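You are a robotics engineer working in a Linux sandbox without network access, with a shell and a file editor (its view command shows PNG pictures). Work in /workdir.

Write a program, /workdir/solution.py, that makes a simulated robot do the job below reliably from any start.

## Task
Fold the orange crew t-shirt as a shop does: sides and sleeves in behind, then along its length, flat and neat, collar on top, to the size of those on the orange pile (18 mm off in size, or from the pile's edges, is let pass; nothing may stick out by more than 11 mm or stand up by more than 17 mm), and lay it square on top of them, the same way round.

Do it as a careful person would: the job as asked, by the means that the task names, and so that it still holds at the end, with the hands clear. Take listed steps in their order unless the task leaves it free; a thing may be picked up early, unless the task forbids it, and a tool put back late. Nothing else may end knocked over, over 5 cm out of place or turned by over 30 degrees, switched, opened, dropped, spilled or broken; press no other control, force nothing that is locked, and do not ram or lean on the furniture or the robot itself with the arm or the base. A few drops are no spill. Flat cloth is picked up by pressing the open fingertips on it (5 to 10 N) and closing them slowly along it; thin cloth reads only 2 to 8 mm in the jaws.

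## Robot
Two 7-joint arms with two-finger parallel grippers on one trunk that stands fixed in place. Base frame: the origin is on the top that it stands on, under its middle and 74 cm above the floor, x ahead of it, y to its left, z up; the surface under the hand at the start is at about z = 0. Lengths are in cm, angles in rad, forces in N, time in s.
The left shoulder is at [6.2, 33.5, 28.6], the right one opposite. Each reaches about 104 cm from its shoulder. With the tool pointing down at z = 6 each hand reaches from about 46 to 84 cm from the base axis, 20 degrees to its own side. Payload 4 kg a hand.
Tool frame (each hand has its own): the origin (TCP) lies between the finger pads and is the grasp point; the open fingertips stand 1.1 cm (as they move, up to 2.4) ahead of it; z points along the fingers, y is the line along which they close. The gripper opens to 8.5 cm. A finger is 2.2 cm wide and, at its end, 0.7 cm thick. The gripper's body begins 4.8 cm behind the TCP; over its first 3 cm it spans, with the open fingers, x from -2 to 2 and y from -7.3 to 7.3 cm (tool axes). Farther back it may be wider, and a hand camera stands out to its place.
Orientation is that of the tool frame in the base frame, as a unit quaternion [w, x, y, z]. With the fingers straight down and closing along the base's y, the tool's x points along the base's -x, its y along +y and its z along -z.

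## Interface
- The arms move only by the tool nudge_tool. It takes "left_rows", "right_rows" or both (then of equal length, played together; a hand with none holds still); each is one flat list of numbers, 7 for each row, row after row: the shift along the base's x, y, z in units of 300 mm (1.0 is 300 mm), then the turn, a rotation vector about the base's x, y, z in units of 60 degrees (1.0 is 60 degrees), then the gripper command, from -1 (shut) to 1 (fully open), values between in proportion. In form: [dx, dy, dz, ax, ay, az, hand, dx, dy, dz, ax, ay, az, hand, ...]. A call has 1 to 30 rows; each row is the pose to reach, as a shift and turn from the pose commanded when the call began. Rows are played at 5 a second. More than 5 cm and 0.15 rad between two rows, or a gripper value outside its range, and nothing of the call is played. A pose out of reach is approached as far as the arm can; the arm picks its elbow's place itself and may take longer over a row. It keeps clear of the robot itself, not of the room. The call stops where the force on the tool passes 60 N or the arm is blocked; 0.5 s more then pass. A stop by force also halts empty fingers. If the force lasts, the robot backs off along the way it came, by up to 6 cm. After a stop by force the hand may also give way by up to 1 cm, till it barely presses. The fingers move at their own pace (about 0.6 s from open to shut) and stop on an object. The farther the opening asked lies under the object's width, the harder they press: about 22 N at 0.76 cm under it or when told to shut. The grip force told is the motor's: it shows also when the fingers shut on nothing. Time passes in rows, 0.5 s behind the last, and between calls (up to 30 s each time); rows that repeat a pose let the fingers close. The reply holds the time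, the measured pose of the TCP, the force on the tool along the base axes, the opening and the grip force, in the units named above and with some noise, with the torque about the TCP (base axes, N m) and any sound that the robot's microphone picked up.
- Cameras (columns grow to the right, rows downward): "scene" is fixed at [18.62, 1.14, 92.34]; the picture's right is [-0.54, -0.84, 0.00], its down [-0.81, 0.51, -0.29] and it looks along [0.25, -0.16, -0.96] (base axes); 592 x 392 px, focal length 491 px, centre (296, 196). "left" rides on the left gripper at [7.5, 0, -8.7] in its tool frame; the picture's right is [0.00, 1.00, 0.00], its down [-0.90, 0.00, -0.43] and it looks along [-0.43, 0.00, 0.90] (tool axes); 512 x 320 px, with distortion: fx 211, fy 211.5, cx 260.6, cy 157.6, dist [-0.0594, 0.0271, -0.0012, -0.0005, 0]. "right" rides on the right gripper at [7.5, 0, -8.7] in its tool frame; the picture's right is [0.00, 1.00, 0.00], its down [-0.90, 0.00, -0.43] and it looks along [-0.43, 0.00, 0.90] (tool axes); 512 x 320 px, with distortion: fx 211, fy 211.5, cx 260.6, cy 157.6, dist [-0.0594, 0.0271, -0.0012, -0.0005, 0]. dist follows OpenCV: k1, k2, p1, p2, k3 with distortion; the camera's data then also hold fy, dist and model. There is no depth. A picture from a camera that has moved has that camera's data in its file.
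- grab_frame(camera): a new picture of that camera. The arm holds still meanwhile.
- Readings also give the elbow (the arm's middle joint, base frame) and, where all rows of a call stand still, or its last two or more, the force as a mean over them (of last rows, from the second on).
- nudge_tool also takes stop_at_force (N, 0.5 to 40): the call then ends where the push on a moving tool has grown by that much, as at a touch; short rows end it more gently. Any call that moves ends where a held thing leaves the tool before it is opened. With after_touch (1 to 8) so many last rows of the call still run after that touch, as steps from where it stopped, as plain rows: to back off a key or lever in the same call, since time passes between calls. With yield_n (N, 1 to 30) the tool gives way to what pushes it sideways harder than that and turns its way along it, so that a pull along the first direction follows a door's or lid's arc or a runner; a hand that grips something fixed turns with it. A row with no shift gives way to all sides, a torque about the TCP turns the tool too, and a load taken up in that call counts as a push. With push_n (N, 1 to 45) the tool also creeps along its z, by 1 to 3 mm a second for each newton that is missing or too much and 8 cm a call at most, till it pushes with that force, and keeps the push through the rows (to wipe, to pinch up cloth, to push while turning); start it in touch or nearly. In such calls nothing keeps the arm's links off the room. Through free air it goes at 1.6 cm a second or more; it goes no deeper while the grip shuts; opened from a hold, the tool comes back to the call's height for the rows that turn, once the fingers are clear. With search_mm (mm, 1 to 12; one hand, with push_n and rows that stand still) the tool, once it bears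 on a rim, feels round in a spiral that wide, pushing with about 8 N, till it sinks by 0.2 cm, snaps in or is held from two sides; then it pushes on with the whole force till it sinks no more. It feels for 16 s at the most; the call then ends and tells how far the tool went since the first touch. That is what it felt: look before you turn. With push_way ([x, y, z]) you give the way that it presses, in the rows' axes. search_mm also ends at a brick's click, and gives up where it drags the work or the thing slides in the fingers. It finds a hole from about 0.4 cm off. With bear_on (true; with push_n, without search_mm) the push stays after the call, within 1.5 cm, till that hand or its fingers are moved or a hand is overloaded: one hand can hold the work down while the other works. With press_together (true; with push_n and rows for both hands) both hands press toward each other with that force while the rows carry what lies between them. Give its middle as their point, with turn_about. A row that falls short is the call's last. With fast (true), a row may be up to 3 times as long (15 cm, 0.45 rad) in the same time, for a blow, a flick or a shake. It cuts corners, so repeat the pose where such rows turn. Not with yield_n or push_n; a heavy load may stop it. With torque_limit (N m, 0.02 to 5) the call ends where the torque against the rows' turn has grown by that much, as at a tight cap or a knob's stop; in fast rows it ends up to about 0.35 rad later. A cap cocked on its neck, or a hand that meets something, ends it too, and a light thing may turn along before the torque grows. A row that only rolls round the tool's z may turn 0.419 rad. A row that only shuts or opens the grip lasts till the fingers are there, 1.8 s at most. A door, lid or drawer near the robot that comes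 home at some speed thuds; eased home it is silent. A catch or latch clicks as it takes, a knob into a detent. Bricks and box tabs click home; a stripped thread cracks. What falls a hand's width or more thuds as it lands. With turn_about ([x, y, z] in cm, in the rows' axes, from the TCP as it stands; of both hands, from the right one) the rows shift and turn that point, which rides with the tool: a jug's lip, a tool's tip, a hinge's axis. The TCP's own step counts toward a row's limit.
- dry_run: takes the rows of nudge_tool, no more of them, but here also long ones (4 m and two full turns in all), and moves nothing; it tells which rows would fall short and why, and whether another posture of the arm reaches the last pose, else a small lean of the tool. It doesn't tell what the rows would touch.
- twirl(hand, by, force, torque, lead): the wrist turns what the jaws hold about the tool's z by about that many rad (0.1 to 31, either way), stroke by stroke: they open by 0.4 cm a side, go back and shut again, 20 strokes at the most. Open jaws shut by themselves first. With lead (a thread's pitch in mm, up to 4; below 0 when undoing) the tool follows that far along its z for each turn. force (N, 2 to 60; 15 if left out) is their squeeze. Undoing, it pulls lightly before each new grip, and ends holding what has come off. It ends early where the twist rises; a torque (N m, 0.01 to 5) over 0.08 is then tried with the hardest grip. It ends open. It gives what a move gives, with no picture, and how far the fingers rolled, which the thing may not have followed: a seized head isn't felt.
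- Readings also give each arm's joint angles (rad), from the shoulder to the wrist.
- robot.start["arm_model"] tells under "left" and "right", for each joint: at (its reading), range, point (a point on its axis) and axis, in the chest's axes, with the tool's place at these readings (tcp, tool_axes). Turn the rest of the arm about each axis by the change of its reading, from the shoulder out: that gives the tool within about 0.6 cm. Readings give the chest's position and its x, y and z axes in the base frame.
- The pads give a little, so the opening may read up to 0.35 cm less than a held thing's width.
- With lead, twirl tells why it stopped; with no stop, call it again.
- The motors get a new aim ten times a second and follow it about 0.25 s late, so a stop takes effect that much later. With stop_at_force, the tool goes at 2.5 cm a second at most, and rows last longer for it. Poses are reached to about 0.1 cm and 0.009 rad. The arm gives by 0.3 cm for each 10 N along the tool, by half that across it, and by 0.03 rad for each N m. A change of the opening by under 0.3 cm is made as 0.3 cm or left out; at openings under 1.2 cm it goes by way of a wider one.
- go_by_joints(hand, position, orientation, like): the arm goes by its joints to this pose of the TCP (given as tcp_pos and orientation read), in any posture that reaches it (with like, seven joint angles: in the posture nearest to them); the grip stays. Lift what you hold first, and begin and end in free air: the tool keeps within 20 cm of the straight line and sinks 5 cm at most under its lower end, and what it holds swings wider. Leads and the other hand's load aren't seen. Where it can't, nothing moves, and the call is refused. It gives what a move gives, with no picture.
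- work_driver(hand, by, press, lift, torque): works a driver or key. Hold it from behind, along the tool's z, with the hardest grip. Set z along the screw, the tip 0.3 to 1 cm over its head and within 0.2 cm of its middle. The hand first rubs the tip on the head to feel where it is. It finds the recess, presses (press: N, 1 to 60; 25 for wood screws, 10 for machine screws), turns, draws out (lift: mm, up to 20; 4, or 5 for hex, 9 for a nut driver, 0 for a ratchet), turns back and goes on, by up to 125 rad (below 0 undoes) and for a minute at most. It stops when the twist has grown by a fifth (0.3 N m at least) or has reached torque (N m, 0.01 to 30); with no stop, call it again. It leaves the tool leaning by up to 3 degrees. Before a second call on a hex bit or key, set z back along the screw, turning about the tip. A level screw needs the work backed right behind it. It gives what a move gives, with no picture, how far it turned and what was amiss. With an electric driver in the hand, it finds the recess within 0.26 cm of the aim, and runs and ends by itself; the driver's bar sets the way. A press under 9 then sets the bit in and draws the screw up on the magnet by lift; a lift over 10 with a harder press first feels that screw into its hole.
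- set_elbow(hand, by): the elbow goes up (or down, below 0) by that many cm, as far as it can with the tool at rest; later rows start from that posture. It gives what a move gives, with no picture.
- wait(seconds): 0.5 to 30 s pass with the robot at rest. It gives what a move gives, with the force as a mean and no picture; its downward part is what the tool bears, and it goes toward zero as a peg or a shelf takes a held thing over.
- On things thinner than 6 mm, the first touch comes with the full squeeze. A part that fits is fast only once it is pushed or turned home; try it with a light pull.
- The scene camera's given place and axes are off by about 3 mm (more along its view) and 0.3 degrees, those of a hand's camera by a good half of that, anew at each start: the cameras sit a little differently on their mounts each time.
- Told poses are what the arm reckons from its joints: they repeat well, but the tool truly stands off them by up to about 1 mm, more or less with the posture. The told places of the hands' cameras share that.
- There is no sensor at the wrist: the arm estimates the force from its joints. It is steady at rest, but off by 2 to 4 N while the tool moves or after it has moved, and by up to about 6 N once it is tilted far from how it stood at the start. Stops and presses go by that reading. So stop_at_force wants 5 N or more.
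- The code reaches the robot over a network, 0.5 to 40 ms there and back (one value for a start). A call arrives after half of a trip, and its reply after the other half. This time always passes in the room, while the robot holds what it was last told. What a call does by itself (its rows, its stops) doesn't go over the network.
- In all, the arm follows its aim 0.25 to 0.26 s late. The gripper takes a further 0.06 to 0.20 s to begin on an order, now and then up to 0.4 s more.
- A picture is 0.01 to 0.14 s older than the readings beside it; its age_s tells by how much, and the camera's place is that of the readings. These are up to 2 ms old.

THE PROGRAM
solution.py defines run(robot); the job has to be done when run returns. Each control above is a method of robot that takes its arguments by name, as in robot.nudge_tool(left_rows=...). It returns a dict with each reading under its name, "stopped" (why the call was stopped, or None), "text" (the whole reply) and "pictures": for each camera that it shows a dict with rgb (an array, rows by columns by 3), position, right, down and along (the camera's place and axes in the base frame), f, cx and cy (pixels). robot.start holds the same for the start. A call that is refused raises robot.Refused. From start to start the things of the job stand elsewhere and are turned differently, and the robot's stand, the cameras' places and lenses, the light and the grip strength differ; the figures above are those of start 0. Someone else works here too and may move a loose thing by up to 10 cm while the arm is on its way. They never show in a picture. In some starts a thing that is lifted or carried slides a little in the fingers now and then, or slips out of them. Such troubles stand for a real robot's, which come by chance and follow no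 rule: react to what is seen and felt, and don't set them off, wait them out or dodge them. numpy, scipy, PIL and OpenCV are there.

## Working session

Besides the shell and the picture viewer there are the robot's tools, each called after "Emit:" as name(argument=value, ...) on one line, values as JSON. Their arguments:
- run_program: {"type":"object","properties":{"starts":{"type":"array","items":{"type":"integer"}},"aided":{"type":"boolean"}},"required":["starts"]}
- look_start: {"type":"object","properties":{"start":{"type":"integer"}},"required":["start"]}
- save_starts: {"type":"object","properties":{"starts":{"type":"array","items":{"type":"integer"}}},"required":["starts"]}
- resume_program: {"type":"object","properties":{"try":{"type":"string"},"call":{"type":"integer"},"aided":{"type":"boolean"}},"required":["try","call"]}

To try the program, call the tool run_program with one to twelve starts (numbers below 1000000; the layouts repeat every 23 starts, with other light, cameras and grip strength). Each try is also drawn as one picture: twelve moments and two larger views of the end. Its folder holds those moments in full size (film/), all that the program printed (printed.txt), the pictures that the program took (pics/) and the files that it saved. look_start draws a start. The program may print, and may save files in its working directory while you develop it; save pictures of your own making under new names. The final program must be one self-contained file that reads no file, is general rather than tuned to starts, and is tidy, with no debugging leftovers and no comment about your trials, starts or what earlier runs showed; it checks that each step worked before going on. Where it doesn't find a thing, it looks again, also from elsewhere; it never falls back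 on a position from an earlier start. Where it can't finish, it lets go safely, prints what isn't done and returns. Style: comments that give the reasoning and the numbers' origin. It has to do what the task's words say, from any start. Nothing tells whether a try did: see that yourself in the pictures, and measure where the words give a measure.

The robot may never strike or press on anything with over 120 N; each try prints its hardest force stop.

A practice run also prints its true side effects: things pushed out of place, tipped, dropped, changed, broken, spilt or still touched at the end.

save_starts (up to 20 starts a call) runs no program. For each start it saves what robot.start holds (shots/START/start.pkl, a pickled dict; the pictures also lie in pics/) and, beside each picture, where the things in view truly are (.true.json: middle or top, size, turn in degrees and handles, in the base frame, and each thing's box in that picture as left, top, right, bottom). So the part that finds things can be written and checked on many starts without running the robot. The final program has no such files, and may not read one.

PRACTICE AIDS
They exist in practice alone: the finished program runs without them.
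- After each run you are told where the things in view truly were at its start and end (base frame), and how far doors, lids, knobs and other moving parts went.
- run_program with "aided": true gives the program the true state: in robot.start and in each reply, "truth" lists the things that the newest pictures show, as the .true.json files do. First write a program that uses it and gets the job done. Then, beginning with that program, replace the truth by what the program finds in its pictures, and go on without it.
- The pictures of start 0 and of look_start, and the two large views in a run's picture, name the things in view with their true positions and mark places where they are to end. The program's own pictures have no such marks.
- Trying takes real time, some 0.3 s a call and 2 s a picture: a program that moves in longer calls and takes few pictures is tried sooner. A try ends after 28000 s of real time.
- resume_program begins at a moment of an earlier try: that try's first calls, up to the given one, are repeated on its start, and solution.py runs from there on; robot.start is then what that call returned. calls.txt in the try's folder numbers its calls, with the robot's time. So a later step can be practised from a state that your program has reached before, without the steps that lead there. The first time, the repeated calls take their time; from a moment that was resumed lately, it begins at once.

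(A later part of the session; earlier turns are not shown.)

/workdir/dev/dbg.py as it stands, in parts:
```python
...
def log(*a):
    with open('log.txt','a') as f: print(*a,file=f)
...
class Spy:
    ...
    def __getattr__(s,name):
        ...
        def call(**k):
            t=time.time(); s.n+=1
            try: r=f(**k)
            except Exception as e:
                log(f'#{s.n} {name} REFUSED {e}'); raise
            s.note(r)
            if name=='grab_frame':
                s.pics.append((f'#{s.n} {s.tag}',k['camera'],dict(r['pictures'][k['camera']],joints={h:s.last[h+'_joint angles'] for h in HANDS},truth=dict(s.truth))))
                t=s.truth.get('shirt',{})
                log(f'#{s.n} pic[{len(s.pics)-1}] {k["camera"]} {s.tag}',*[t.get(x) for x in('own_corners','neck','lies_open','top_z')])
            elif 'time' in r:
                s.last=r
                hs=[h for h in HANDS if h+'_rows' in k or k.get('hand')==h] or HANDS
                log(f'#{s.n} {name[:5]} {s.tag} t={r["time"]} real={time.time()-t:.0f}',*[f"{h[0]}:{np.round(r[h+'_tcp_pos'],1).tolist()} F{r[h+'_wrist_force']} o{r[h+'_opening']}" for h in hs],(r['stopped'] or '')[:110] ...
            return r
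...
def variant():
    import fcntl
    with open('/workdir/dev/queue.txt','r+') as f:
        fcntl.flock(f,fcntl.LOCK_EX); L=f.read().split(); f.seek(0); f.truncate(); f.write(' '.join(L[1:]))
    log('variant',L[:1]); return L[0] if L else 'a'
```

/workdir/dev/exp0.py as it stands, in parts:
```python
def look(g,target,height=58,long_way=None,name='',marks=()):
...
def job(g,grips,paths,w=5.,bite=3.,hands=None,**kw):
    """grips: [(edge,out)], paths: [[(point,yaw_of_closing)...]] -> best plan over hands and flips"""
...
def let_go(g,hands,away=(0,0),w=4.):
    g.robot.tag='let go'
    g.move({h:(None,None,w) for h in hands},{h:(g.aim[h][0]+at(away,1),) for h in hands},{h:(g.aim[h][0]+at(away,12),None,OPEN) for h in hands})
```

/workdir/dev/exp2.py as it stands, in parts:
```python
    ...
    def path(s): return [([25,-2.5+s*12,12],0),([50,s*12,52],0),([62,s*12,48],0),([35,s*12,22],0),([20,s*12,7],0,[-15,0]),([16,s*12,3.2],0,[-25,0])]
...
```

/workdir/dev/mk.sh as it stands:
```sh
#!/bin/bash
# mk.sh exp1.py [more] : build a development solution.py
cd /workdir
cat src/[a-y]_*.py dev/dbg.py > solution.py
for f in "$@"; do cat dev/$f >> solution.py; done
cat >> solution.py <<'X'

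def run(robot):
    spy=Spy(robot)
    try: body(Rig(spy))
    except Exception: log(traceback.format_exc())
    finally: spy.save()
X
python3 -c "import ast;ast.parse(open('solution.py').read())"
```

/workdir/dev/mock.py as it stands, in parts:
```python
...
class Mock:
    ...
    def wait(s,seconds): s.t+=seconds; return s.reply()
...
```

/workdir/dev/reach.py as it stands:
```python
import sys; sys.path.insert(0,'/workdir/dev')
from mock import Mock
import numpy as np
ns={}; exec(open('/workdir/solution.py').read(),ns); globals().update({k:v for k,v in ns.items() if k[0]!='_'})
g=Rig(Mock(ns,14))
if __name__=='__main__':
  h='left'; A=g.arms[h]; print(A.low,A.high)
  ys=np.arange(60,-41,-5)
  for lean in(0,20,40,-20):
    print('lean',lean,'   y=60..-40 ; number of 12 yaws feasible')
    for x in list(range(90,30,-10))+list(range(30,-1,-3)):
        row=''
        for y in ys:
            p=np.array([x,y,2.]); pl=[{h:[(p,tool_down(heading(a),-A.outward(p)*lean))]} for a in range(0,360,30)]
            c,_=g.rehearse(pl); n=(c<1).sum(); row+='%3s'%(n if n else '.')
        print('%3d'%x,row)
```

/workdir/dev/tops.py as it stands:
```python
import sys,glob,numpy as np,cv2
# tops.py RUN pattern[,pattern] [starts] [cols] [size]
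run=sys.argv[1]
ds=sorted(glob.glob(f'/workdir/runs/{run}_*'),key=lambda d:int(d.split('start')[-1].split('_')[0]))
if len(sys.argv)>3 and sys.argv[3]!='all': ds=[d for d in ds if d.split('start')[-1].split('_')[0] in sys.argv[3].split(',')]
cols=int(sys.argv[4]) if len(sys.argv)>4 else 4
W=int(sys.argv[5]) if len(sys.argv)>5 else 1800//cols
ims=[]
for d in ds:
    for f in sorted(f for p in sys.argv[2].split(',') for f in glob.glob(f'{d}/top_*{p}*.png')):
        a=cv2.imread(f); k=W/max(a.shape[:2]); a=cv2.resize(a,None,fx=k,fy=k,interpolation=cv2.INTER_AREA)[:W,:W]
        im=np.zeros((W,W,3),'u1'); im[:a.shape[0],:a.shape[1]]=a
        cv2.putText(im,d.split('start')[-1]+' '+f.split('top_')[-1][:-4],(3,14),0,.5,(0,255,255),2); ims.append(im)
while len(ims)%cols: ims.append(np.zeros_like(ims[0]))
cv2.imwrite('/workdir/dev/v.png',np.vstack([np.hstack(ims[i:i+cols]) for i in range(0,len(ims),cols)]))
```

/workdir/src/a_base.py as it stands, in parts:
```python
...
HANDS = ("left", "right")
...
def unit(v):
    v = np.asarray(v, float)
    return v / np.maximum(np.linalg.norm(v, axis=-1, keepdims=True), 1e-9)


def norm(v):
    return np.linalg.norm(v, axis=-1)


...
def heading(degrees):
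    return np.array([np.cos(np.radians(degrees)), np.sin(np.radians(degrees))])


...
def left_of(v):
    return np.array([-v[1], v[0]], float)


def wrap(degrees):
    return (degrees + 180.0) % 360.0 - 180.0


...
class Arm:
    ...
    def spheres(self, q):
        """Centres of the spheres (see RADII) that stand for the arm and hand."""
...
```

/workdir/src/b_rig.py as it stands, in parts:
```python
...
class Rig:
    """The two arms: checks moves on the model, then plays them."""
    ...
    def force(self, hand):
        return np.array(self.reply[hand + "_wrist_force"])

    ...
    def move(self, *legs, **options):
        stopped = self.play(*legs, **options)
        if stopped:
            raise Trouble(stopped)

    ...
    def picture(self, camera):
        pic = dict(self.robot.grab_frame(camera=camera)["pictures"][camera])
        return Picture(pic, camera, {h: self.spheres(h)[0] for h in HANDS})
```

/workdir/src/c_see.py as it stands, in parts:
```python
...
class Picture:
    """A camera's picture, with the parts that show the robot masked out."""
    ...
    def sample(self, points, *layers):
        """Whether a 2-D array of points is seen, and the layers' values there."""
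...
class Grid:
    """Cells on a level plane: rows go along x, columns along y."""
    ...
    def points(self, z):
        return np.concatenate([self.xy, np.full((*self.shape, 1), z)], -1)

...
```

```bash
cd /workdir; d=$(ls -d runs/010*); echo $d; cut -c1-250 $d/log.txt; head -3 $d/calls.txt;  tail -3 $d/calls.txt; cp $d/top_01* dev/v.png
```

```text
runs/010_start198
variant ['a']
plan ('left', 'right') 0.0
#1 go_by  t=112.3 real=2 l:[24.1, 11.0, 11.4] F[1.5, -0.1, 1.1] o8.47 
#2 go_by  t=120.4 real=4 r:[24.8, -16.5, 11.5] F[0.2, 0.5, 0.8] o8.53 
#3 nudge pinch t=122.5 real=4 l:[24.1, 11.0, 2.6] F[1.0, 2.7, 7.1] o4.03 r:[24.8, -16.5, 2.7] F[-0.3, 0.8, 6.6] o3.97 
#4 nudge pinch t=125.2 real=15 l:[24.2, 10.8, 2.7] F[0.6, -0.3, 8.9] o0.35 r:[24.8, -16.5, 2.8] F[-1.6, 0.5, 10.0] o0.29 
#5 nudge carry t=131.9 real=30 l:[18.0, 12.0, 5.1] F[0.8, 0.4, 1.7] o0.35 r:[18.0, -12.0, 5.1] F[0.5, 0.6, -0.2] o0.29 
#6 nudge carry t=132.7 real=4 l:[16.1, 12.0, 3.2] F[1.3, 2.2, 0.5] o0.35 r:[16.0, -12.0, 3.2] F[1.6, 1.3, 0.8] o0.29 
#7 nudge let go t=134.6 real=7 l:[16.0, 12.0, 15.2] F[0.4, 2.0, 0.8] o8.47 r:[16.0, -12.0, 15.3] F[1.7, 0.9, -0.4] o8.47 
#8 go_by let go t=136.9 real=1 l:[28.8, 12.0, 42.1] F[0.3, 0.6, 0.4] o8.47 
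#9 go_by let go t=139.1 real=1 r:[28.8, -11.9, 42.2] F[1.1, 0.2, -1.5] o8.47 
#10 pic[0] left let go [[56.7, 19.3, 0.2], [57.1, -16.3, 0.2], [22.6, -13.2, 0.5], [23.3, 15.2, 0.1]] [10.3, 0.3, 0.2] 0.87 2.9
#11 pic[1] right let go [[56.7, 19.3, 0.2], [57.1, -16.3, 0.2], [22.6, -13.2, 0.5], [23.3, 15.2, 0.1]] [10.3, 0.3, 0.2] 0.87 2.9
#12 wait let go t=140.3 real=1 l:[28.7, 11.9, 42.1] F[0.5, 0.4, 0.3] o8.47 r:[28.8, -11.9, 42.1] F[0.9, 0.0, -1.4] o8.47 
END real 70 sim 140.3
1 4.3 s go_by_joints
2 7.8 s go_by_joints
3 7.8 s grab_frame
52 139.1 s grab_frame
53 139.2 s grab_frame
54 140.3 s wait
```

View /workdir/dev/v.png

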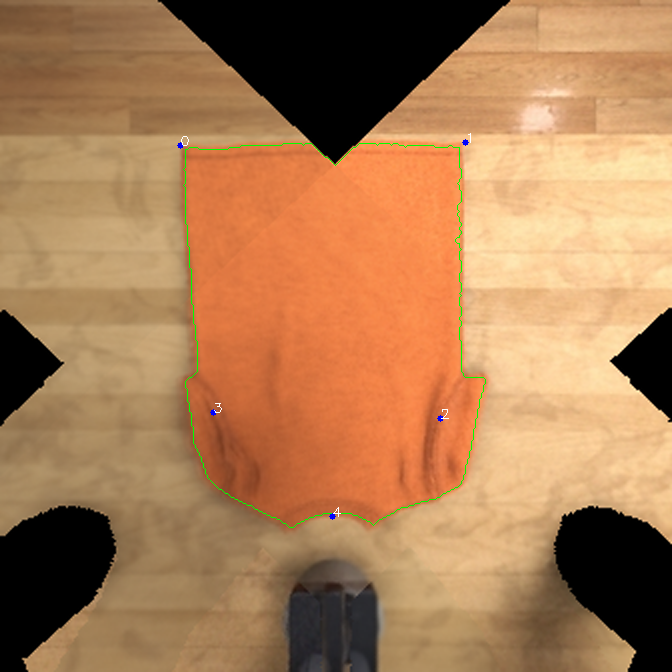

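```bash
cd /workdir; cat > dev/lay.py <<'E'
import sys,json,pickle; sys.path.insert(0,'/workdir/dev')
from reach import *
ims=[]
G=Grid([-25,-65],[100,105],.5); P=G.points(0)
for s in range(23):
    st=pickle.load(open(f'/workdir/shots/{s}/start.pkl','rb')); m=Mock(ns,s); g=Rig(m)
    rgb=np.zeros((*G.shape,3)); w=np.zeros(G.shape)+1e-9
    for c in('scene','left','right'):
        p=Picture(st['pictures'][c],c,{h:g.spheres(h)[0] for h in HANDS}); seen,col=p.sample(P,p.rgb)
        k=seen*(1000 if c=='scene' else 1)*(unit(p.eye-P)[...,2]>.45); rgb+=col*k[...,None]; w+=k
    im=np.ascontiguousarray((rgb/w[...,None])[::-1,::-1].astype('u1'))
    px=lambda p:(int((105-p[1])*2),int((100-p[0])*2))
    for c,r in(((0,0),6),((6.2,33.5),5),((6.2,-33.5),5)): cv2.circle(im,px(c),r*2,(0,200,255),-1)
    for t in m.start['truth']:
        if 'folded' in t['name']:
            u=heading(t['yaw']); cv2.polylines(im,[np.array([px(t['centre'][:2]+a*u*10.75+b*left_of(u)*12.2) for a,b in((1,1),(1,-1),(-1,-1),(-1,1))])],True,(0,255,0),1)
    for x in(0,50): cv2.line(im,px((x,105)),px((x,-65)),(90,90,255),1)
    for y in(0,50,-50): cv2.line(im,px((100,y)),px((-25,y)),(90,90,255),1)
    cv2.putText(im,str(s),(3,20),0,.7,(255,255,0),2); ims.append(im)
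ims+=[0*ims[0]]*2
cv2.imwrite('/workdir/dev/v.png',np.vstack([np.hstack(ims[i:i+5]) for i in range(0,25,5)])[:,:,::-1])
E
python3 dev/lay.py
```

```text
(no output)
```

View /workdir/dev/v.png

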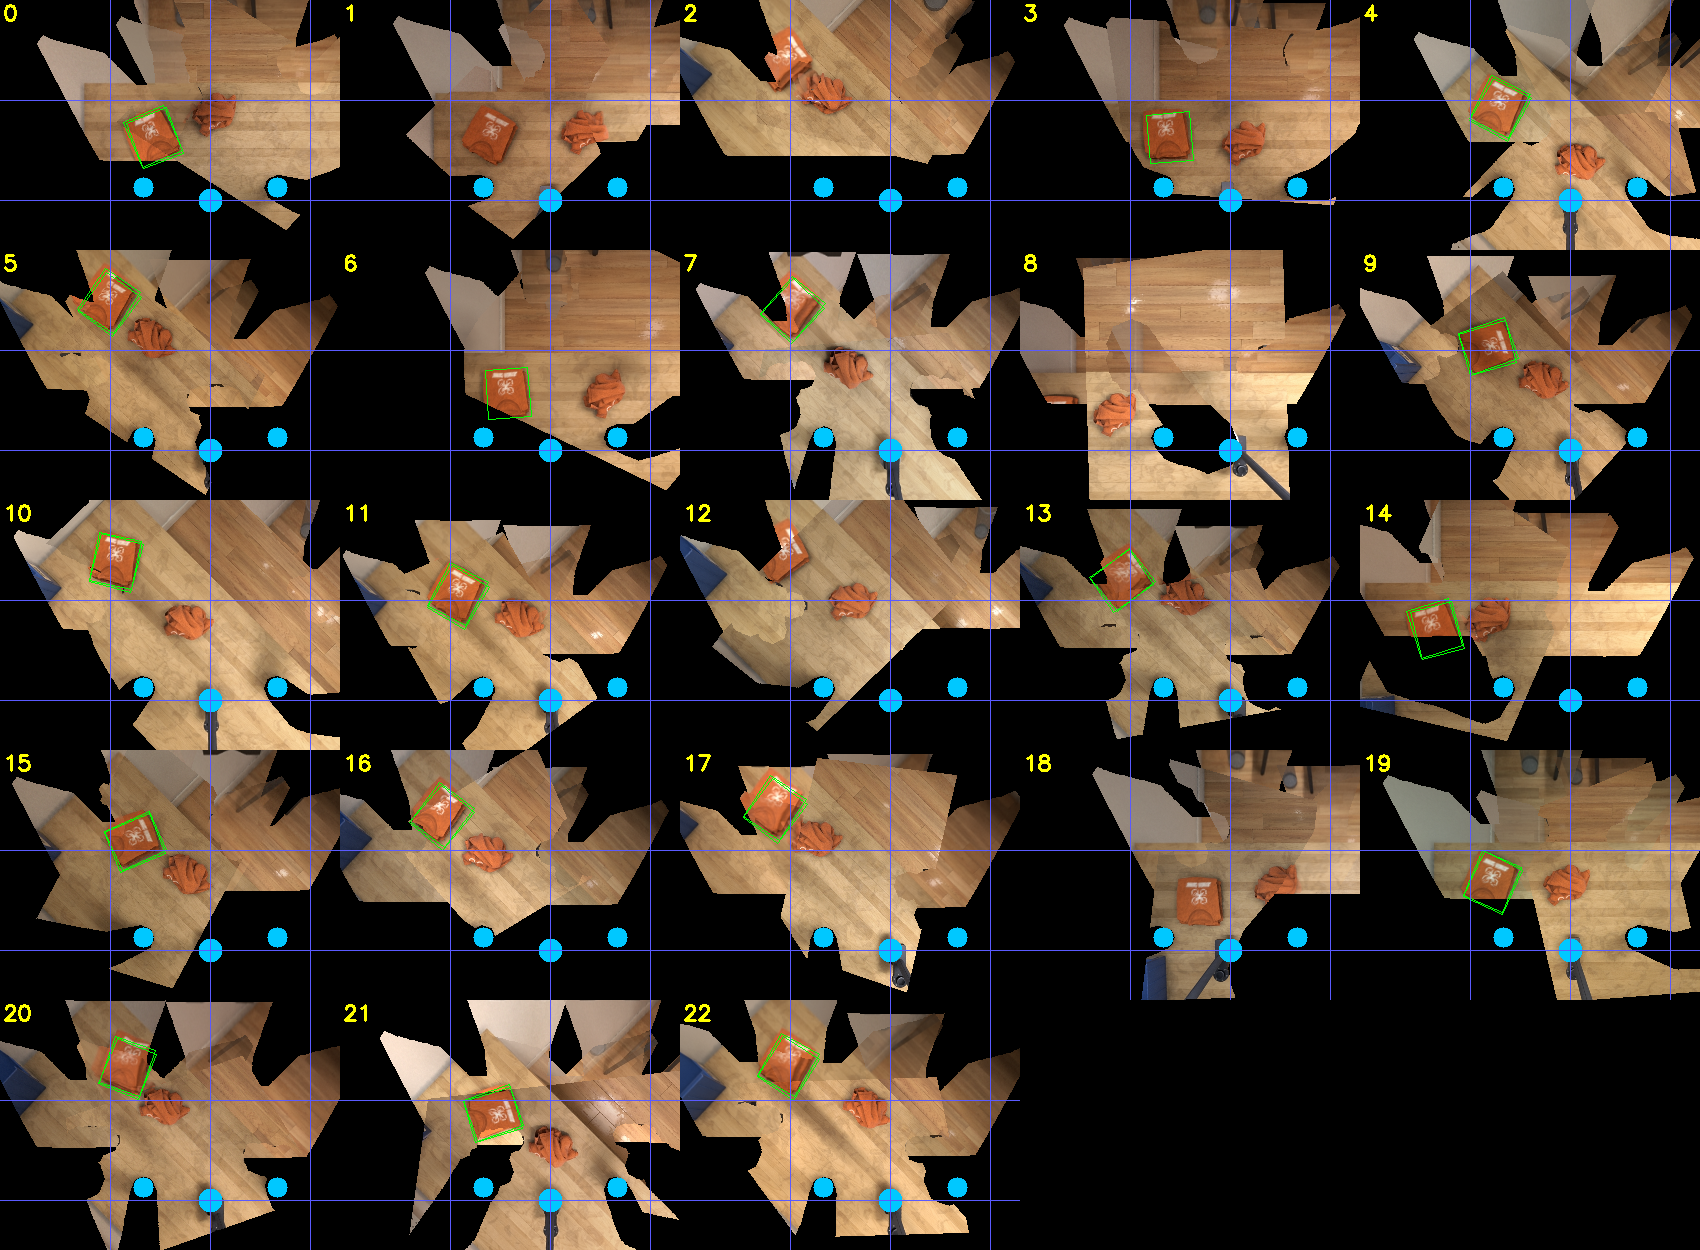

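```bash
cd /workdir; cat > dev/exp2.py <<'E'
def body(g):
    v=variant()
    L,R=np.array([55.,18.8]),np.array([55.3,-15.8])
    grips=[(L,[0,1]),(R,[0,-1])]
    def path(s): return [([50,1.5+s*15,12],0),([24,s*15,50],0),([14,s*15,53],0),([22,s*15,40],0),([52,s*15.2,7],0),([56,s*15.2,3.2],0)]
    pl,legs=job(g,grips,[path(1),path(-1)],hands=[HANDS],w=4.,bite=2.5,follow=1)
    g.move(*legs[:3]); g.picture('scene'); g.picture('left'); g.move(*legs[3:]); let_go(g,HANDS)
    look(g,[35,0],60,None,'flat')
    g.robot.wait(seconds=.5)
E
dev/mk.sh exp0.py exp2.py; echo a > dev/queue.txt; python3 dev/mock.py | tail -4; echo a > dev/queue.txt; cat > dev/res.sh <<'E'
#!/bin/bash
# res.sh RUN [lines] : log and top views
cd /workdir; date; for d in runs/$1*; do echo $d $(tail -1 $d/calls.txt); cut -c1-220 $d/log.txt | grep -v go_by | tail -${2:-30}; done; python3 dev/tops.py $1 _ all ${3:-2} ${4:-600}
E
chmod +x dev/res.sh
```

```text
#13 pic[3] right let go [[50.2, -3.7, 0.2], [43.5, 1.1, 0.5], [43.5, 6.8, 0.1], [48.0, -10.6, 0.1]] [32.5, 0.6, 0.9] 0.18 8.8
#14 wait let go t=28.6 real=0 l:[36.1, 13.7, 50.1] F[0, 0, 0] o8.5 r:[29.3, -9.1, 50.1] F[0, 0, 0] o8.5
END real 1 sim 28.6
```

Emit:
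resume_program(try="010_start198", call=54, aided=true)

```text
start 198: the program ran to its end; ended at 175 s after 14 calls; force stops 0; side effects: none; picture: runs/011_start198/film.png
truly, at the start (base frame, cm): orange crew t-shirt middle [39.8, 39.5, 3.0], its own corners (two of the hem, then the upper outer ends) [[47.7, 38.3, 0.2], [40.6, 42.5, 0.5], [40.0, 48.1, 0.1], [46.3, 31.3, 0.1]], the middle of its top edge [29.7, 40.8, 0.9], 18% lying open; folded orange t-shirt middle [35.8, 67.7, 3.1], turned 107.0 degrees; folded orange t-shirt middle [34.9, 66.4, 1.0], turned 105.0 degrees
truly, at the end (base frame, cm): orange crew t-shirt middle [33.8, -0.4, 0.6], its own corners (two of the hem, then the upper outer ends) [[57.4, 17.0, 0.2], [57.4, -16.4, 0.3], [23.7, -17.6, 0.5], [25.2, 18.3, 0.1]], the middle of its top edge [13.3, -0.6, 0.2], 87% lying open
```

```bash
/workdir/dev/res.sh 011 30 1 672
```

```text
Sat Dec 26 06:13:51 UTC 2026
runs/011_start198 68 175.1 s wait
variant ['a']
plan ('left', 'right') 0.0
#3 nudge pinch t=154.1 real=3 l:[55.0, 18.3, 2.5] F[-0.5, 0.4, 4.3] o4.09 r:[55.4, -15.3, 2.4] F[-0.6, 1.2, 5.5] o4.0 
#4 nudge pinch t=155.7 real=7 l:[55.1, 16.5, 2.7] F[2.3, 3.4, 5.7] o0.32 r:[55.5, -13.6, 2.6] F[2.1, -1.4, 5.3] o0.29 
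#5 nudge carry t=159.6 real=16 l:[14.0, 15.0, 53.0] F[3.0, 2.5, -0.1] o0.32 r:[14.0, -15.0, 53.0] F[2.1, 0.4, -0.5] o0.29 
#6 pic[0] scene carry [[15.8, 14.5, 50.7], [15.7, -14.5, 50.7], [13.4, -16.9, 15.6], [15.5, 16.9, 15.1]] [7.2, 0.0, 7.2] 0.2 52.0
#7 pic[1] left carry [[15.8, 14.5, 50.7], [15.6, -14.5, 50.7], [15.1, -16.2, 15.6], [16.3, 16.5, 15.2]] [9.3, -0.1, 7.1] 0.17 52.0
#8 nudge carry t=163.6 real=18 l:[56.0, 15.2, 3.2] F[2.0, -0.4, 2.1] o0.32 r:[56.0, -15.2, 3.2] F[-0.2, 0.4, 0.4] o0.29 
#9 nudge let go t=166.3 real=5 l:[56.0, 15.2, 15.2] F[-0.6, 3.0, 1.5] o8.53 r:[56.0, -15.2, 15.2] F[1.4, 0.1, -0.9] o8.53 
#12 pic[2] left let go [[57.4, 17.0, 0.2], [57.4, -16.4, 0.3], [23.7, -17.6, 0.5], [25.2, 18.3, 0.1]] [13.3, -0.6, 0.2] 0.87 3.1
#13 pic[3] right let go [[57.4, 17.0, 0.2], [57.4, -16.4, 0.3], [23.7, -17.6, 0.5], [25.2, 18.3, 0.1]] [13.3, -0.6, 0.2] 0.87 3.1
#14 wait let go t=175.1 real=1 l:[36.1, 13.7, 50.0] F[2.0, 1.3, 0.4] o8.53 r:[29.4, -9.1, 50.0] F[2.4, 0.8, 0.0] o8.53 
END real 66 sim 175.1
```

View /workdir/dev/v.png

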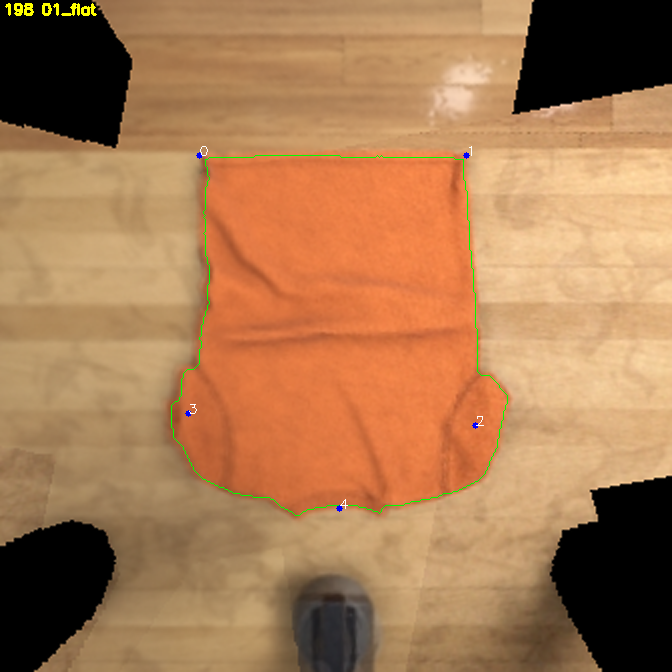

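View /workdir/runs/011_start198/film.png

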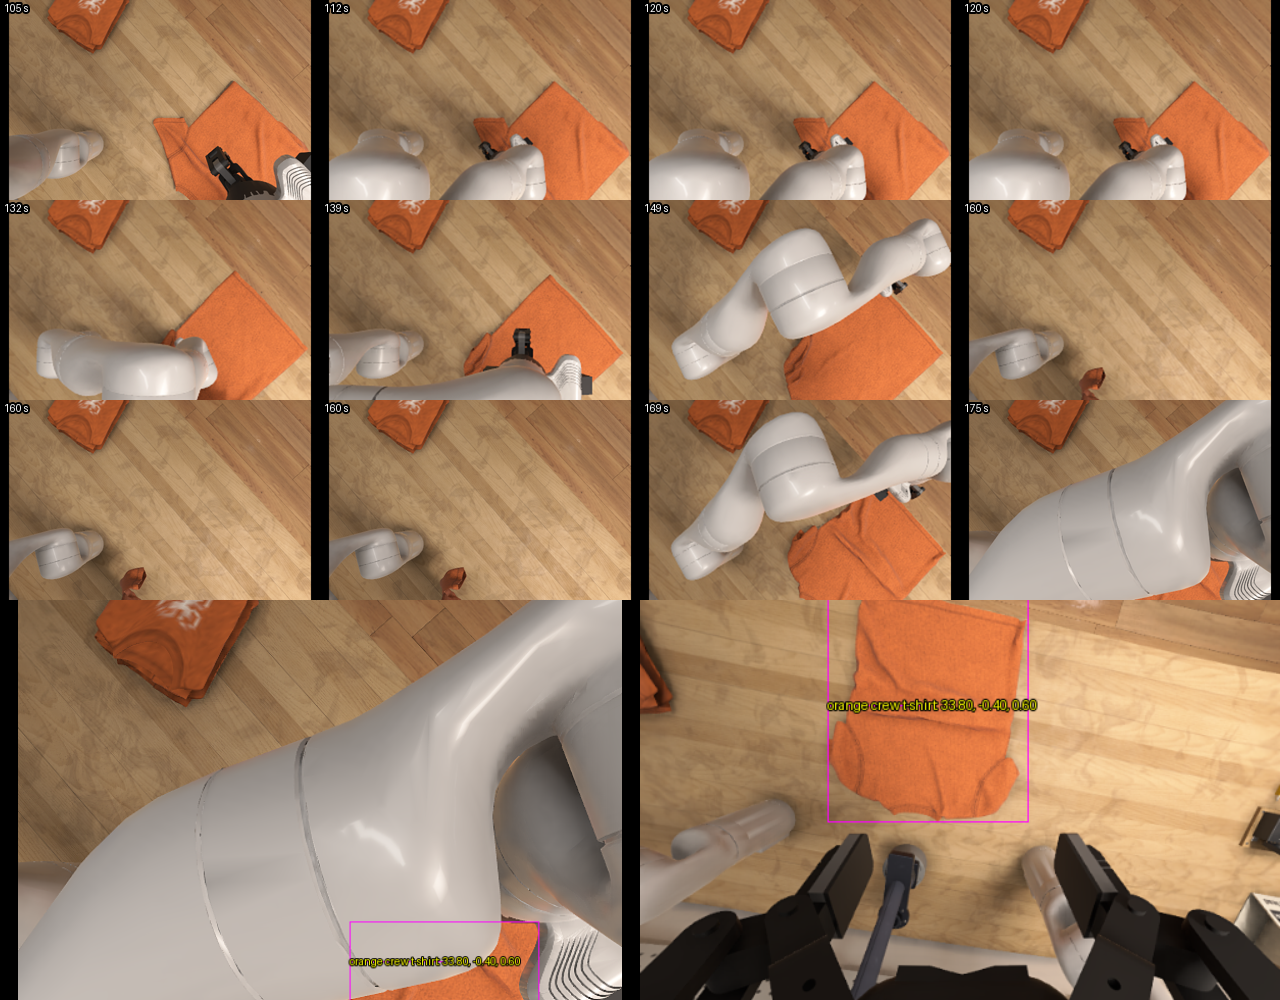

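```bash
cd /workdir; for s in 60 129 83 14; do grep 'pic\[' runs/009_start$s/log.txt | tail -1; tail -3 runs/009_start$s/calls.txt | head -1; done; python3 dev/tops.py 009 diag 60,129,83,14 2 672
```

```text
#47 pic[8] right lay2 [[28.5, -29.3, 0.9], [46.5, -4.8, 1.6], [28.4, 28.8, 0.7], [52.7, -12.9, 0.1]] [45.4, 14.1, 0.8] 0.55 3.0
45 101.5 s go_by_joints
#46 pic[8] right lay2 [[52.2, -25.6, 0.5], [40.1, -4.7, 0.6], [54.6, 26.8, 1.5], [31.4, -12.4, 0.1]] [33.4, 14.1, 0.2] 0.58 3.2
44 108.7 s go_by_joints
#46 pic[8] right lay2 [[54.1, -29.1, 0.7], [33.5, -7.6, 0.2], [45.8, 26.1, 0.7], [38.3, -0.2, 0.7]] [54.2, 20.3, 3.1] 0.47 3.2
44 106.2 s go_by_joints
#46 pic[8] right lay2 [[49.6, -6.5, 0.2], [29.8, -30.1, 1.4], [29.8, -26.2, 0.8], [31.8, 23.8, 1.0]] [25.0, -1.0, 1.4] 0.48 3.4
44 109.9 s go_by_joints
```

View /workdir/dev/v.png

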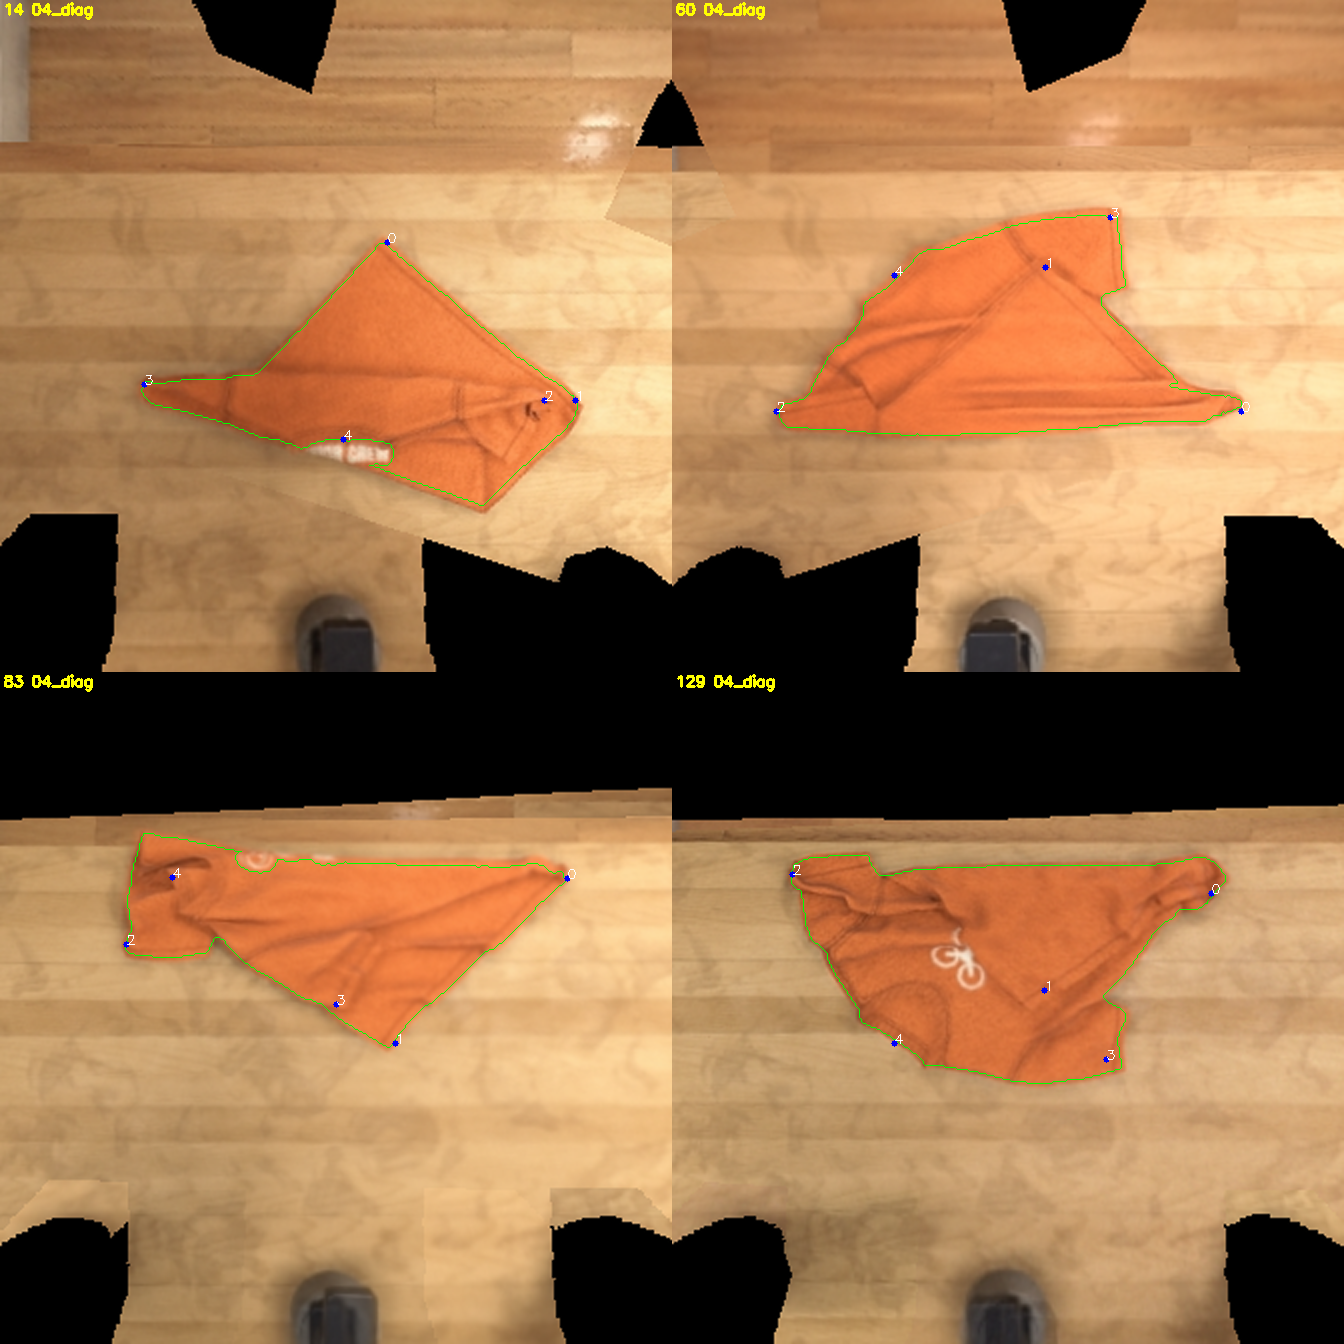

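```bash
cd /workdir; cat > dev/exp2.py <<'E'
def body(g):
    v=variant()
    grips=[(np.array([53.4,-13.6]),heading(-40)),(np.array([28.9,-29.]),heading(-90))]
    # target: u along +y (collar left), outward v along +x
    xc,y0=45.,-24.
    S,H=(38.2,23.5),(2.,15.3)
    def path(P,o0,o1,om,lift):
        u,w=P; y=y0+u; yaw=wrap(o1-o0); ym=wrap(om-o0); k=(y0+20-y)*.02
        return [(lift,0),([25,y+k,w+27],yaw),([13,y+k,w+29.5],yaw),([20,y,w+21],yaw),([xc+w-6,y,8],yaw),([xc+w-.5,y,5.5],yaw),
                ([xc+10.75,y,2.4+min(w-10.75,7)],(yaw+ym)/2),([xc+21.5-w+1,y,3.6],ym)]
    pl,legs=job(g,grips,[path(S,-40,0,0,[50,-10,15]),path(H,-90,-40,40,[30,-26,12])],hands=[HANDS],w=5.,bite=3.,follow=1)
    g.move(*legs[:3],{'rows':3}); g.picture('scene'); g.move(*legs[3:6]);g.picture('scene'); g.move(*legs[6:]); let_go(g,HANDS,(-4,0),3.)
    look(g,[38,0],55,[0,1],'fold1')
    g.robot.wait(seconds=.5)
E
dev/mk.sh exp0.py exp2.py; echo a > dev/queue.txt; python3 dev/mock.py | tail -14; echo a > dev/queue.txt
```

```text
#4 nudge pinch t=19.7 real=0 l:[51.3, -11.8, 2.2] F[0, 0, 0] o0.4 r:[29.5, -26.2, 2.3] F[0, 0, 0] o0.4
#5 nudge carry t=24.2 real=0 l:[13.0, 13.8, 53.0] F[0, 0, 0] o0.4 r:[13.0, -21.6, 44.8] F[0, 0, 0] o0.4
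#6 pic[0] scene carry [[50.2, -3.7, 0.2], [43.5, 1.1, 0.5], [43.5, 6.8, 0.1], [48.0, -10.6, 0.1]] [32.5, 0.6, 0.9] 0.18 8.8
#7 nudge carry t=28.3 real=0 l:[68.0, 14.2, 5.5] F[0, 0, 0] o0.4 r:[59.8, -22.0, 5.5] F[0, 0, 0] o0.4
#8 pic[1] scene carry [[50.2, -3.7, 0.2], [43.5, 1.1, 0.5], [43.5, 6.8, 0.1], [48.0, -10.6, 0.1]] [32.5, 0.6, 0.9] 0.18 8.8
#9 nudge carry t=30.8 real=0 l:[44.0, 14.2, 3.6] F[0, 0, 0] o0.4 r:[52.2, -22.0, 3.6] F[0, 0, 0] o0.4
#10 nudge let go t=32.3 real=0 l:[40.0, 14.2, 15.6] F[0, 0, 0] o8.5 r:[48.2, -22.0, 15.6] F[0, 0, 0] o8.5
#11 go_by let go t=35.7 real=0 l:[32.2, 8.0, 45.1] F[0, 0, 0] o8.5
#12 go_by let go t=38.8 real=0 r:[38.6, -12.1, 45.8] F[0, 0, 0] o8.5
#13 pic[2] left let go [[50.2, -3.7, 0.2], [43.5, 1.1, 0.5], [43.5, 6.8, 0.1], [48.0, -10.6, 0.1]] [32.5, 0.6, 0.9] 0.18 8.8
#14 pic[3] right let go [[50.2, -3.7, 0.2], [43.5, 1.1, 0.5], [43.5, 6.8, 0.1], [48.0, -10.6, 0.1]] [32.5, 0.6, 0.9] 0.18 8.8
#15 wait let go t=39.3 real=0 l:[32.2, 8.0, 45.1] F[0, 0, 0] o8.5 r:[38.6, -12.1, 45.8] F[0, 0, 0] o8.5
END real 1 sim 39.3
```

Emit:
resume_program(try="009_start60", call=45, aided=true)

```text
start 60: the program ran to its end; ended at 143 s after 15 calls; force stops 0; side effects: none; picture: runs/012_start60/film.png
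truly, at the start (base frame, cm): orange crew t-shirt middle [39.8, 39.5, 3.0], its own corners (two of the hem, then the upper outer ends) [[47.7, 38.4, 0.2], [40.6, 42.5, 0.5], [40.0, 48.2, 0.1], [46.3, 31.3, 0.1]], the middle of its top edge [29.7, 40.8, 0.9], 18% lying open; folded orange t-shirt middle [35.8, 67.7, 3.1], turned 107.0 degrees; folded orange t-shirt middle [34.8, 66.4, 1.0], turned 105.0 degrees
truly, at the end (base frame, cm): orange crew t-shirt middle [42.6, -0.2, 0.8], its own corners (two of the hem, then the upper outer ends) [[49.2, -21.9, 2.4], [32.3, -23.8, 0.2], [18.7, 5.5, 0.5], [43.2, 13.5, 0.9]], the middle of its top edge [41.8, 19.4, 0.2], 63% lying open
```

```bash
/workdir/dev/res.sh 012 30 1 672
```

```text
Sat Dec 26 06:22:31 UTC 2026
runs/012_start60 60 143.4 s wait
variant ['a']
plan ('left', 'right') 0.0
#3 nudge pinch t=118.6 real=6 l:[53.0, -13.3, 2.3] F[0.6, 3.1, 1.6] o5.04 r:[29.4, -28.5, 2.5] F[1.0, 3.0, 8.4] o5.04 
#4 nudge pinch t=120.1 real=10 l:[51.4, -11.9, 2.6] F[1.1, -0.3, 3.8] o0.32 r:[29.5, -26.3, 2.9] F[1.3, -2.6, 11.2] o0.32 
#5 nudge carry t=124.6 real=21 l:[13.0, 13.8, 53.0] F[0.4, 1.0, -1.2] o0.32 r:[13.0, -21.6, 44.8] F[1.5, 2.6, -0.1] o0.27 
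#6 pic[0] scene carry [[12.8, -21.8, 43.1], [17.0, -22.9, 14.7], [10.6, 9.6, 0.1], [13.1, 13.2, 51.0]] [14.4, 17.5, 23.7] 0.13 52.4
#7 nudge carry t=129.5 real=26 l:[68.0, 14.2, 5.5] F[-1.2, 1.1, -1.8] o0.32 r:[59.7, -22.0, 5.5] F[-0.4, 1.5, 1.0] o0.27 
#8 pic[1] scene carry [[59.5, -22.3, 3.8], [32.3, -23.8, 0.2], [18.7, 5.5, 0.5], [68.0, 14.0, 3.5]] [42.4, 19.2, 0.2] 0.82 4.6
#9 nudge carry t=132.8 real=14 l:[44.1, 14.2, 3.6] F[0.9, 1.5, 0.6] o0.32 r:[52.2, -22.0, 3.6] F[1.3, 0.6, 3.8] o0.27 
#10 nudge let go t=134.8 real=7 l:[40.0, 14.2, 15.6] F[0.0, 1.5, -0.5] o8.53 r:[48.2, -22.0, 15.6] F[-0.8, 1.1, 1.3] o8.53 
#13 pic[2] left let go [[49.2, -21.9, 2.4], [32.3, -23.8, 0.2], [18.7, 5.5, 0.5], [43.2, 13.5, 0.9]] [41.8, 19.4, 0.2] 0.63 3.5
#14 pic[3] right let go [[49.2, -21.9, 2.4], [32.3, -23.8, 0.2], [18.7, 5.5, 0.5], [43.2, 13.5, 0.9]] [41.8, 19.4, 0.2] 0.63 3.5
#15 wait let go t=143.4 real=1 l:[32.3, 8.0, 45.0] F[0.6, 2.0, -1.2] o8.53 r:[38.6, -12.1, 45.8] F[0.6, 1.5, -0.3] o8.53 
END real 105 sim 143.4
```

View /workdir/dev/v.png

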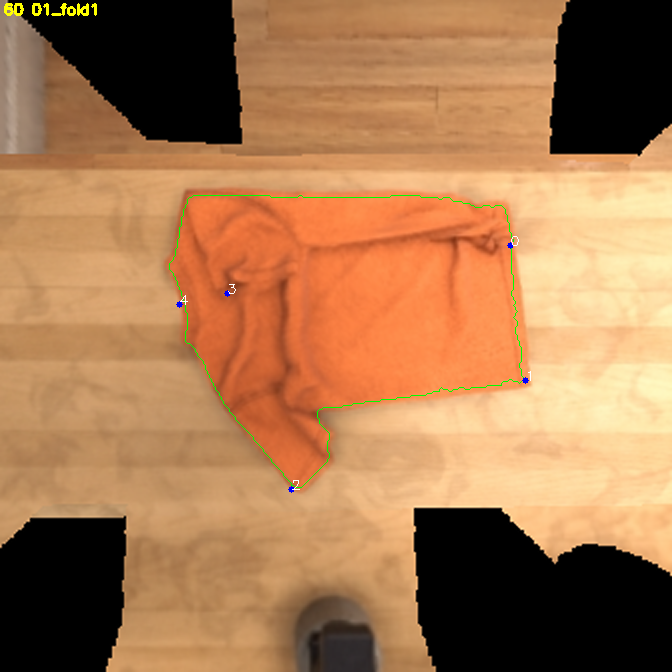

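```bash
cd /workdir; cat >> dev/exp0.py <<'E'
def stretch(g,limit,step=.5,tension=2.5):
    g.robot.tag='stretch'
    d=unit(g.aim['left'][0]-g.aim['right'][0]); T0=None
    while norm(g.aim['left'][0]-g.aim['right'][0])<limit:
        g.move({h:(g.aim[h][0]+d*sg*step,) for h,sg in zip(HANDS,(1,-1))})
        T=(g.force('right')-g.force('left'))@d/2; log('T',round(T,1),round(norm(g.aim['left'][0]-g.aim['right'][0]),1))
        if T>tension: break
    return norm(g.aim['left'][0]-g.aim['right'][0])
E
cat > dev/exp2.py <<'E'
def body(g):
    v=variant()
    grips=[(np.array([33.4,14.]),heading(7)),(np.array([38.9,-21.1]),heading(7))]
    def path(y,lift): return [(lift,0),([22,y*.95,38],-7),([13,y*.95,42],-7),([20,y,33],-7),([50,y,7.5],-7,[-15,0]),([55,y,3.2],-7,[-30,0])]
    pl,legs=job(g,grips,[path(20.5,[33,15,14]),path(-20.5,[38,-21,14])],hands=[HANDS],w=4.,bite=2.,follow=0)
    g.move(*legs[:3]); s=stretch(g,45)-.7; g.picture('scene'); 
    g.move(*[{h:(np.array([p[0],np.sign(p[1])*s/2,p[2]]),r) for h,(p,r) in leg.items()} for leg in legs[3:]]); let_go(g,HANDS,(4,0),3.)
    look(g,[38,0],55,[0,1],'fold1')
    g.robot.wait(seconds=.5)
E
dev/mk.sh exp0.py exp2.py; echo a > dev/queue.txt; python3 dev/mock.py | tail -4; echo a > dev/queue.txt
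```

```text
#20 pic[2] right let go [[50.2, -3.7, 0.2], [43.5, 1.1, 0.5], [43.5, 6.8, 0.1], [48.0, -10.6, 0.1]] [32.5, 0.6, 0.9] 0.18 8.8
#21 wait let go t=46.0 real=0 l:[32.2, 8.0, 45.1] F[0, 0, 0] o8.5 r:[38.6, -12.1, 45.8] F[0, 0, 0] o8.5
END real 1 sim 46.0
```

Emit:
resume_program(try="012_start60", call=60, aided=true)

```text
start 60: the program ran to its end; ended at 193 s after 19 calls; force stops 0; side effects: none; picture: runs/013_start60/film.png
truly, at the start (base frame, cm): orange crew t-shirt middle [39.8, 39.5, 3.0], its own corners (two of the hem, then the upper outer ends) [[47.7, 38.4, 0.2], [40.6, 42.5, 0.5], [40.0, 48.2, 0.1], [46.3, 31.3, 0.1]], the middle of its top edge [29.7, 40.8, 0.9], 18% lying open; folded orange t-shirt middle [35.8, 67.7, 3.1], turned 107.0 degrees; folded orange t-shirt middle [34.8, 66.4, 1.0], turned 105.0 degrees
truly, at the end (base frame, cm): orange crew t-shirt middle [42.6, 2.6, 0.5], its own corners (two of the hem, then the upper outer ends) [[30.2, -22.4, 0.2], [49.4, -21.8, 1.7], [38.8, 15.0, 1.6], [21.8, 12.8, 0.5]], the middle of its top edge [47.0, 24.7, 0.2], 75% lying open
```

```bash
/workdir/dev/res.sh 013 30 1 672
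```

```text
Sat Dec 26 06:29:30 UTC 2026
runs/013_start60 79 192.5 s wait
variant ['a']
plan ('left', 'right') 0.0
#3 nudge pinch t=154.6 real=5 l:[33.4, 14.0, 2.5] F[-1.7, 1.9, 5.5] o4.07 r:[38.9, -21.1, 2.5] F[0.0, -0.3, 7.0] o3.99 
#4 nudge pinch t=161.7 real=48 l:[33.5, 13.9, 2.6] F[-0.7, 0.4, 7.3] o0.36 r:[38.9, -21.1, 2.6] F[-0.9, 1.0, 8.5] o0.61 
#5 nudge carry t=164.8 real=22 l:[13.0, 19.5, 41.9] F[-0.3, 2.1, -0.7] o0.36 r:[12.9, -19.5, 42.0] F[1.8, 2.6, 0.6] o0.32 
#6 nudge stretch t=165.5 real=3 l:[13.0, 19.9, 42.0] F[-0.9, 0.1, -1.1] o0.36 r:[13.0, -20.0, 42.0] F[1.1, 2.3, 1.1] o0.32 
T 1.1 39.9
#7 nudge stretch t=166.2 real=4 l:[13.0, 20.5, 42.0] F[-0.4, 1.4, 0.1] o0.36 r:[13.0, -20.5, 42.0] F[1.0, 2.6, 1.6] o0.32 
T 0.6 40.9
#8 nudge stretch t=166.9 real=4 l:[13.1, 21.0, 42.0] F[0.9, -0.6, 0.3] o0.36 r:[13.0, -21.0, 42.0] F[1.5, 3.4, 0.7] o0.32 
T 2.0 41.9
#9 nudge stretch t=167.6 real=3 l:[13.0, 21.4, 42.0] F[0.0, -0.7, -1.0] o0.36 r:[13.0, -21.5, 41.9] F[0.0, 3.8, 0.6] o0.32 
T 2.2 42.9
#10 nudge stretch t=168.4 real=4 l:[13.0, 21.9, 42.0] F[0.6, -3.8, -1.6] o0.36 r:[13.0, -21.9, 42.0] F[0.5, 4.9, 0.3] o0.32 
T 4.4 43.9
#11 pic[0] scene stretch [[14.9, -22.3, 14.7], [10.4, -22.8, 35.0], [8.3, 14.5, 25.6], [17.2, 12.3, 7.3]] [12.8, 24.6, 32.0] 0.15 41.3
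#12 nudge stretch t=171.9 real=34 l:[55.1, 21.6, 3.2] F[-0.1, 0.1, 0.0] o0.36 r:[55.0, -21.5, 3.2] F[0.0, 3.4, 0.5] o0.32 
#13 nudge let go t=174.5 real=12 l:[59.1, 21.6, 15.2] F[0.4, 0.4, -1.2] o8.48 r:[59.0, -21.6, 15.2] F[-0.2, 2.6, 0.3] o8.53 
#17 pic[1] left let go [[30.2, -22.4, 0.2], [49.4, -21.8, 1.7], [38.8, 15.0, 1.6], [21.8, 12.8, 0.5]] [47.0, 24.7, 0.2] 0.75 2.7
#18 pic[2] right let go [[30.2, -22.4, 0.2], [49.4, -21.8, 1.7], [38.8, 15.0, 1.6], [21.8, 12.8, 0.5]] [47.0, 24.7, 0.2] 0.75 2.7
#19 wait let go t=192.5 real=1 l:[32.3, 8.0, 45.0] F[-0.1, 1.7, -0.8] o8.48 r:[38.5, -12.1, 45.8] F[2.5, 1.4, 0.8] o8.53 
END real 163 sim 192.5
```

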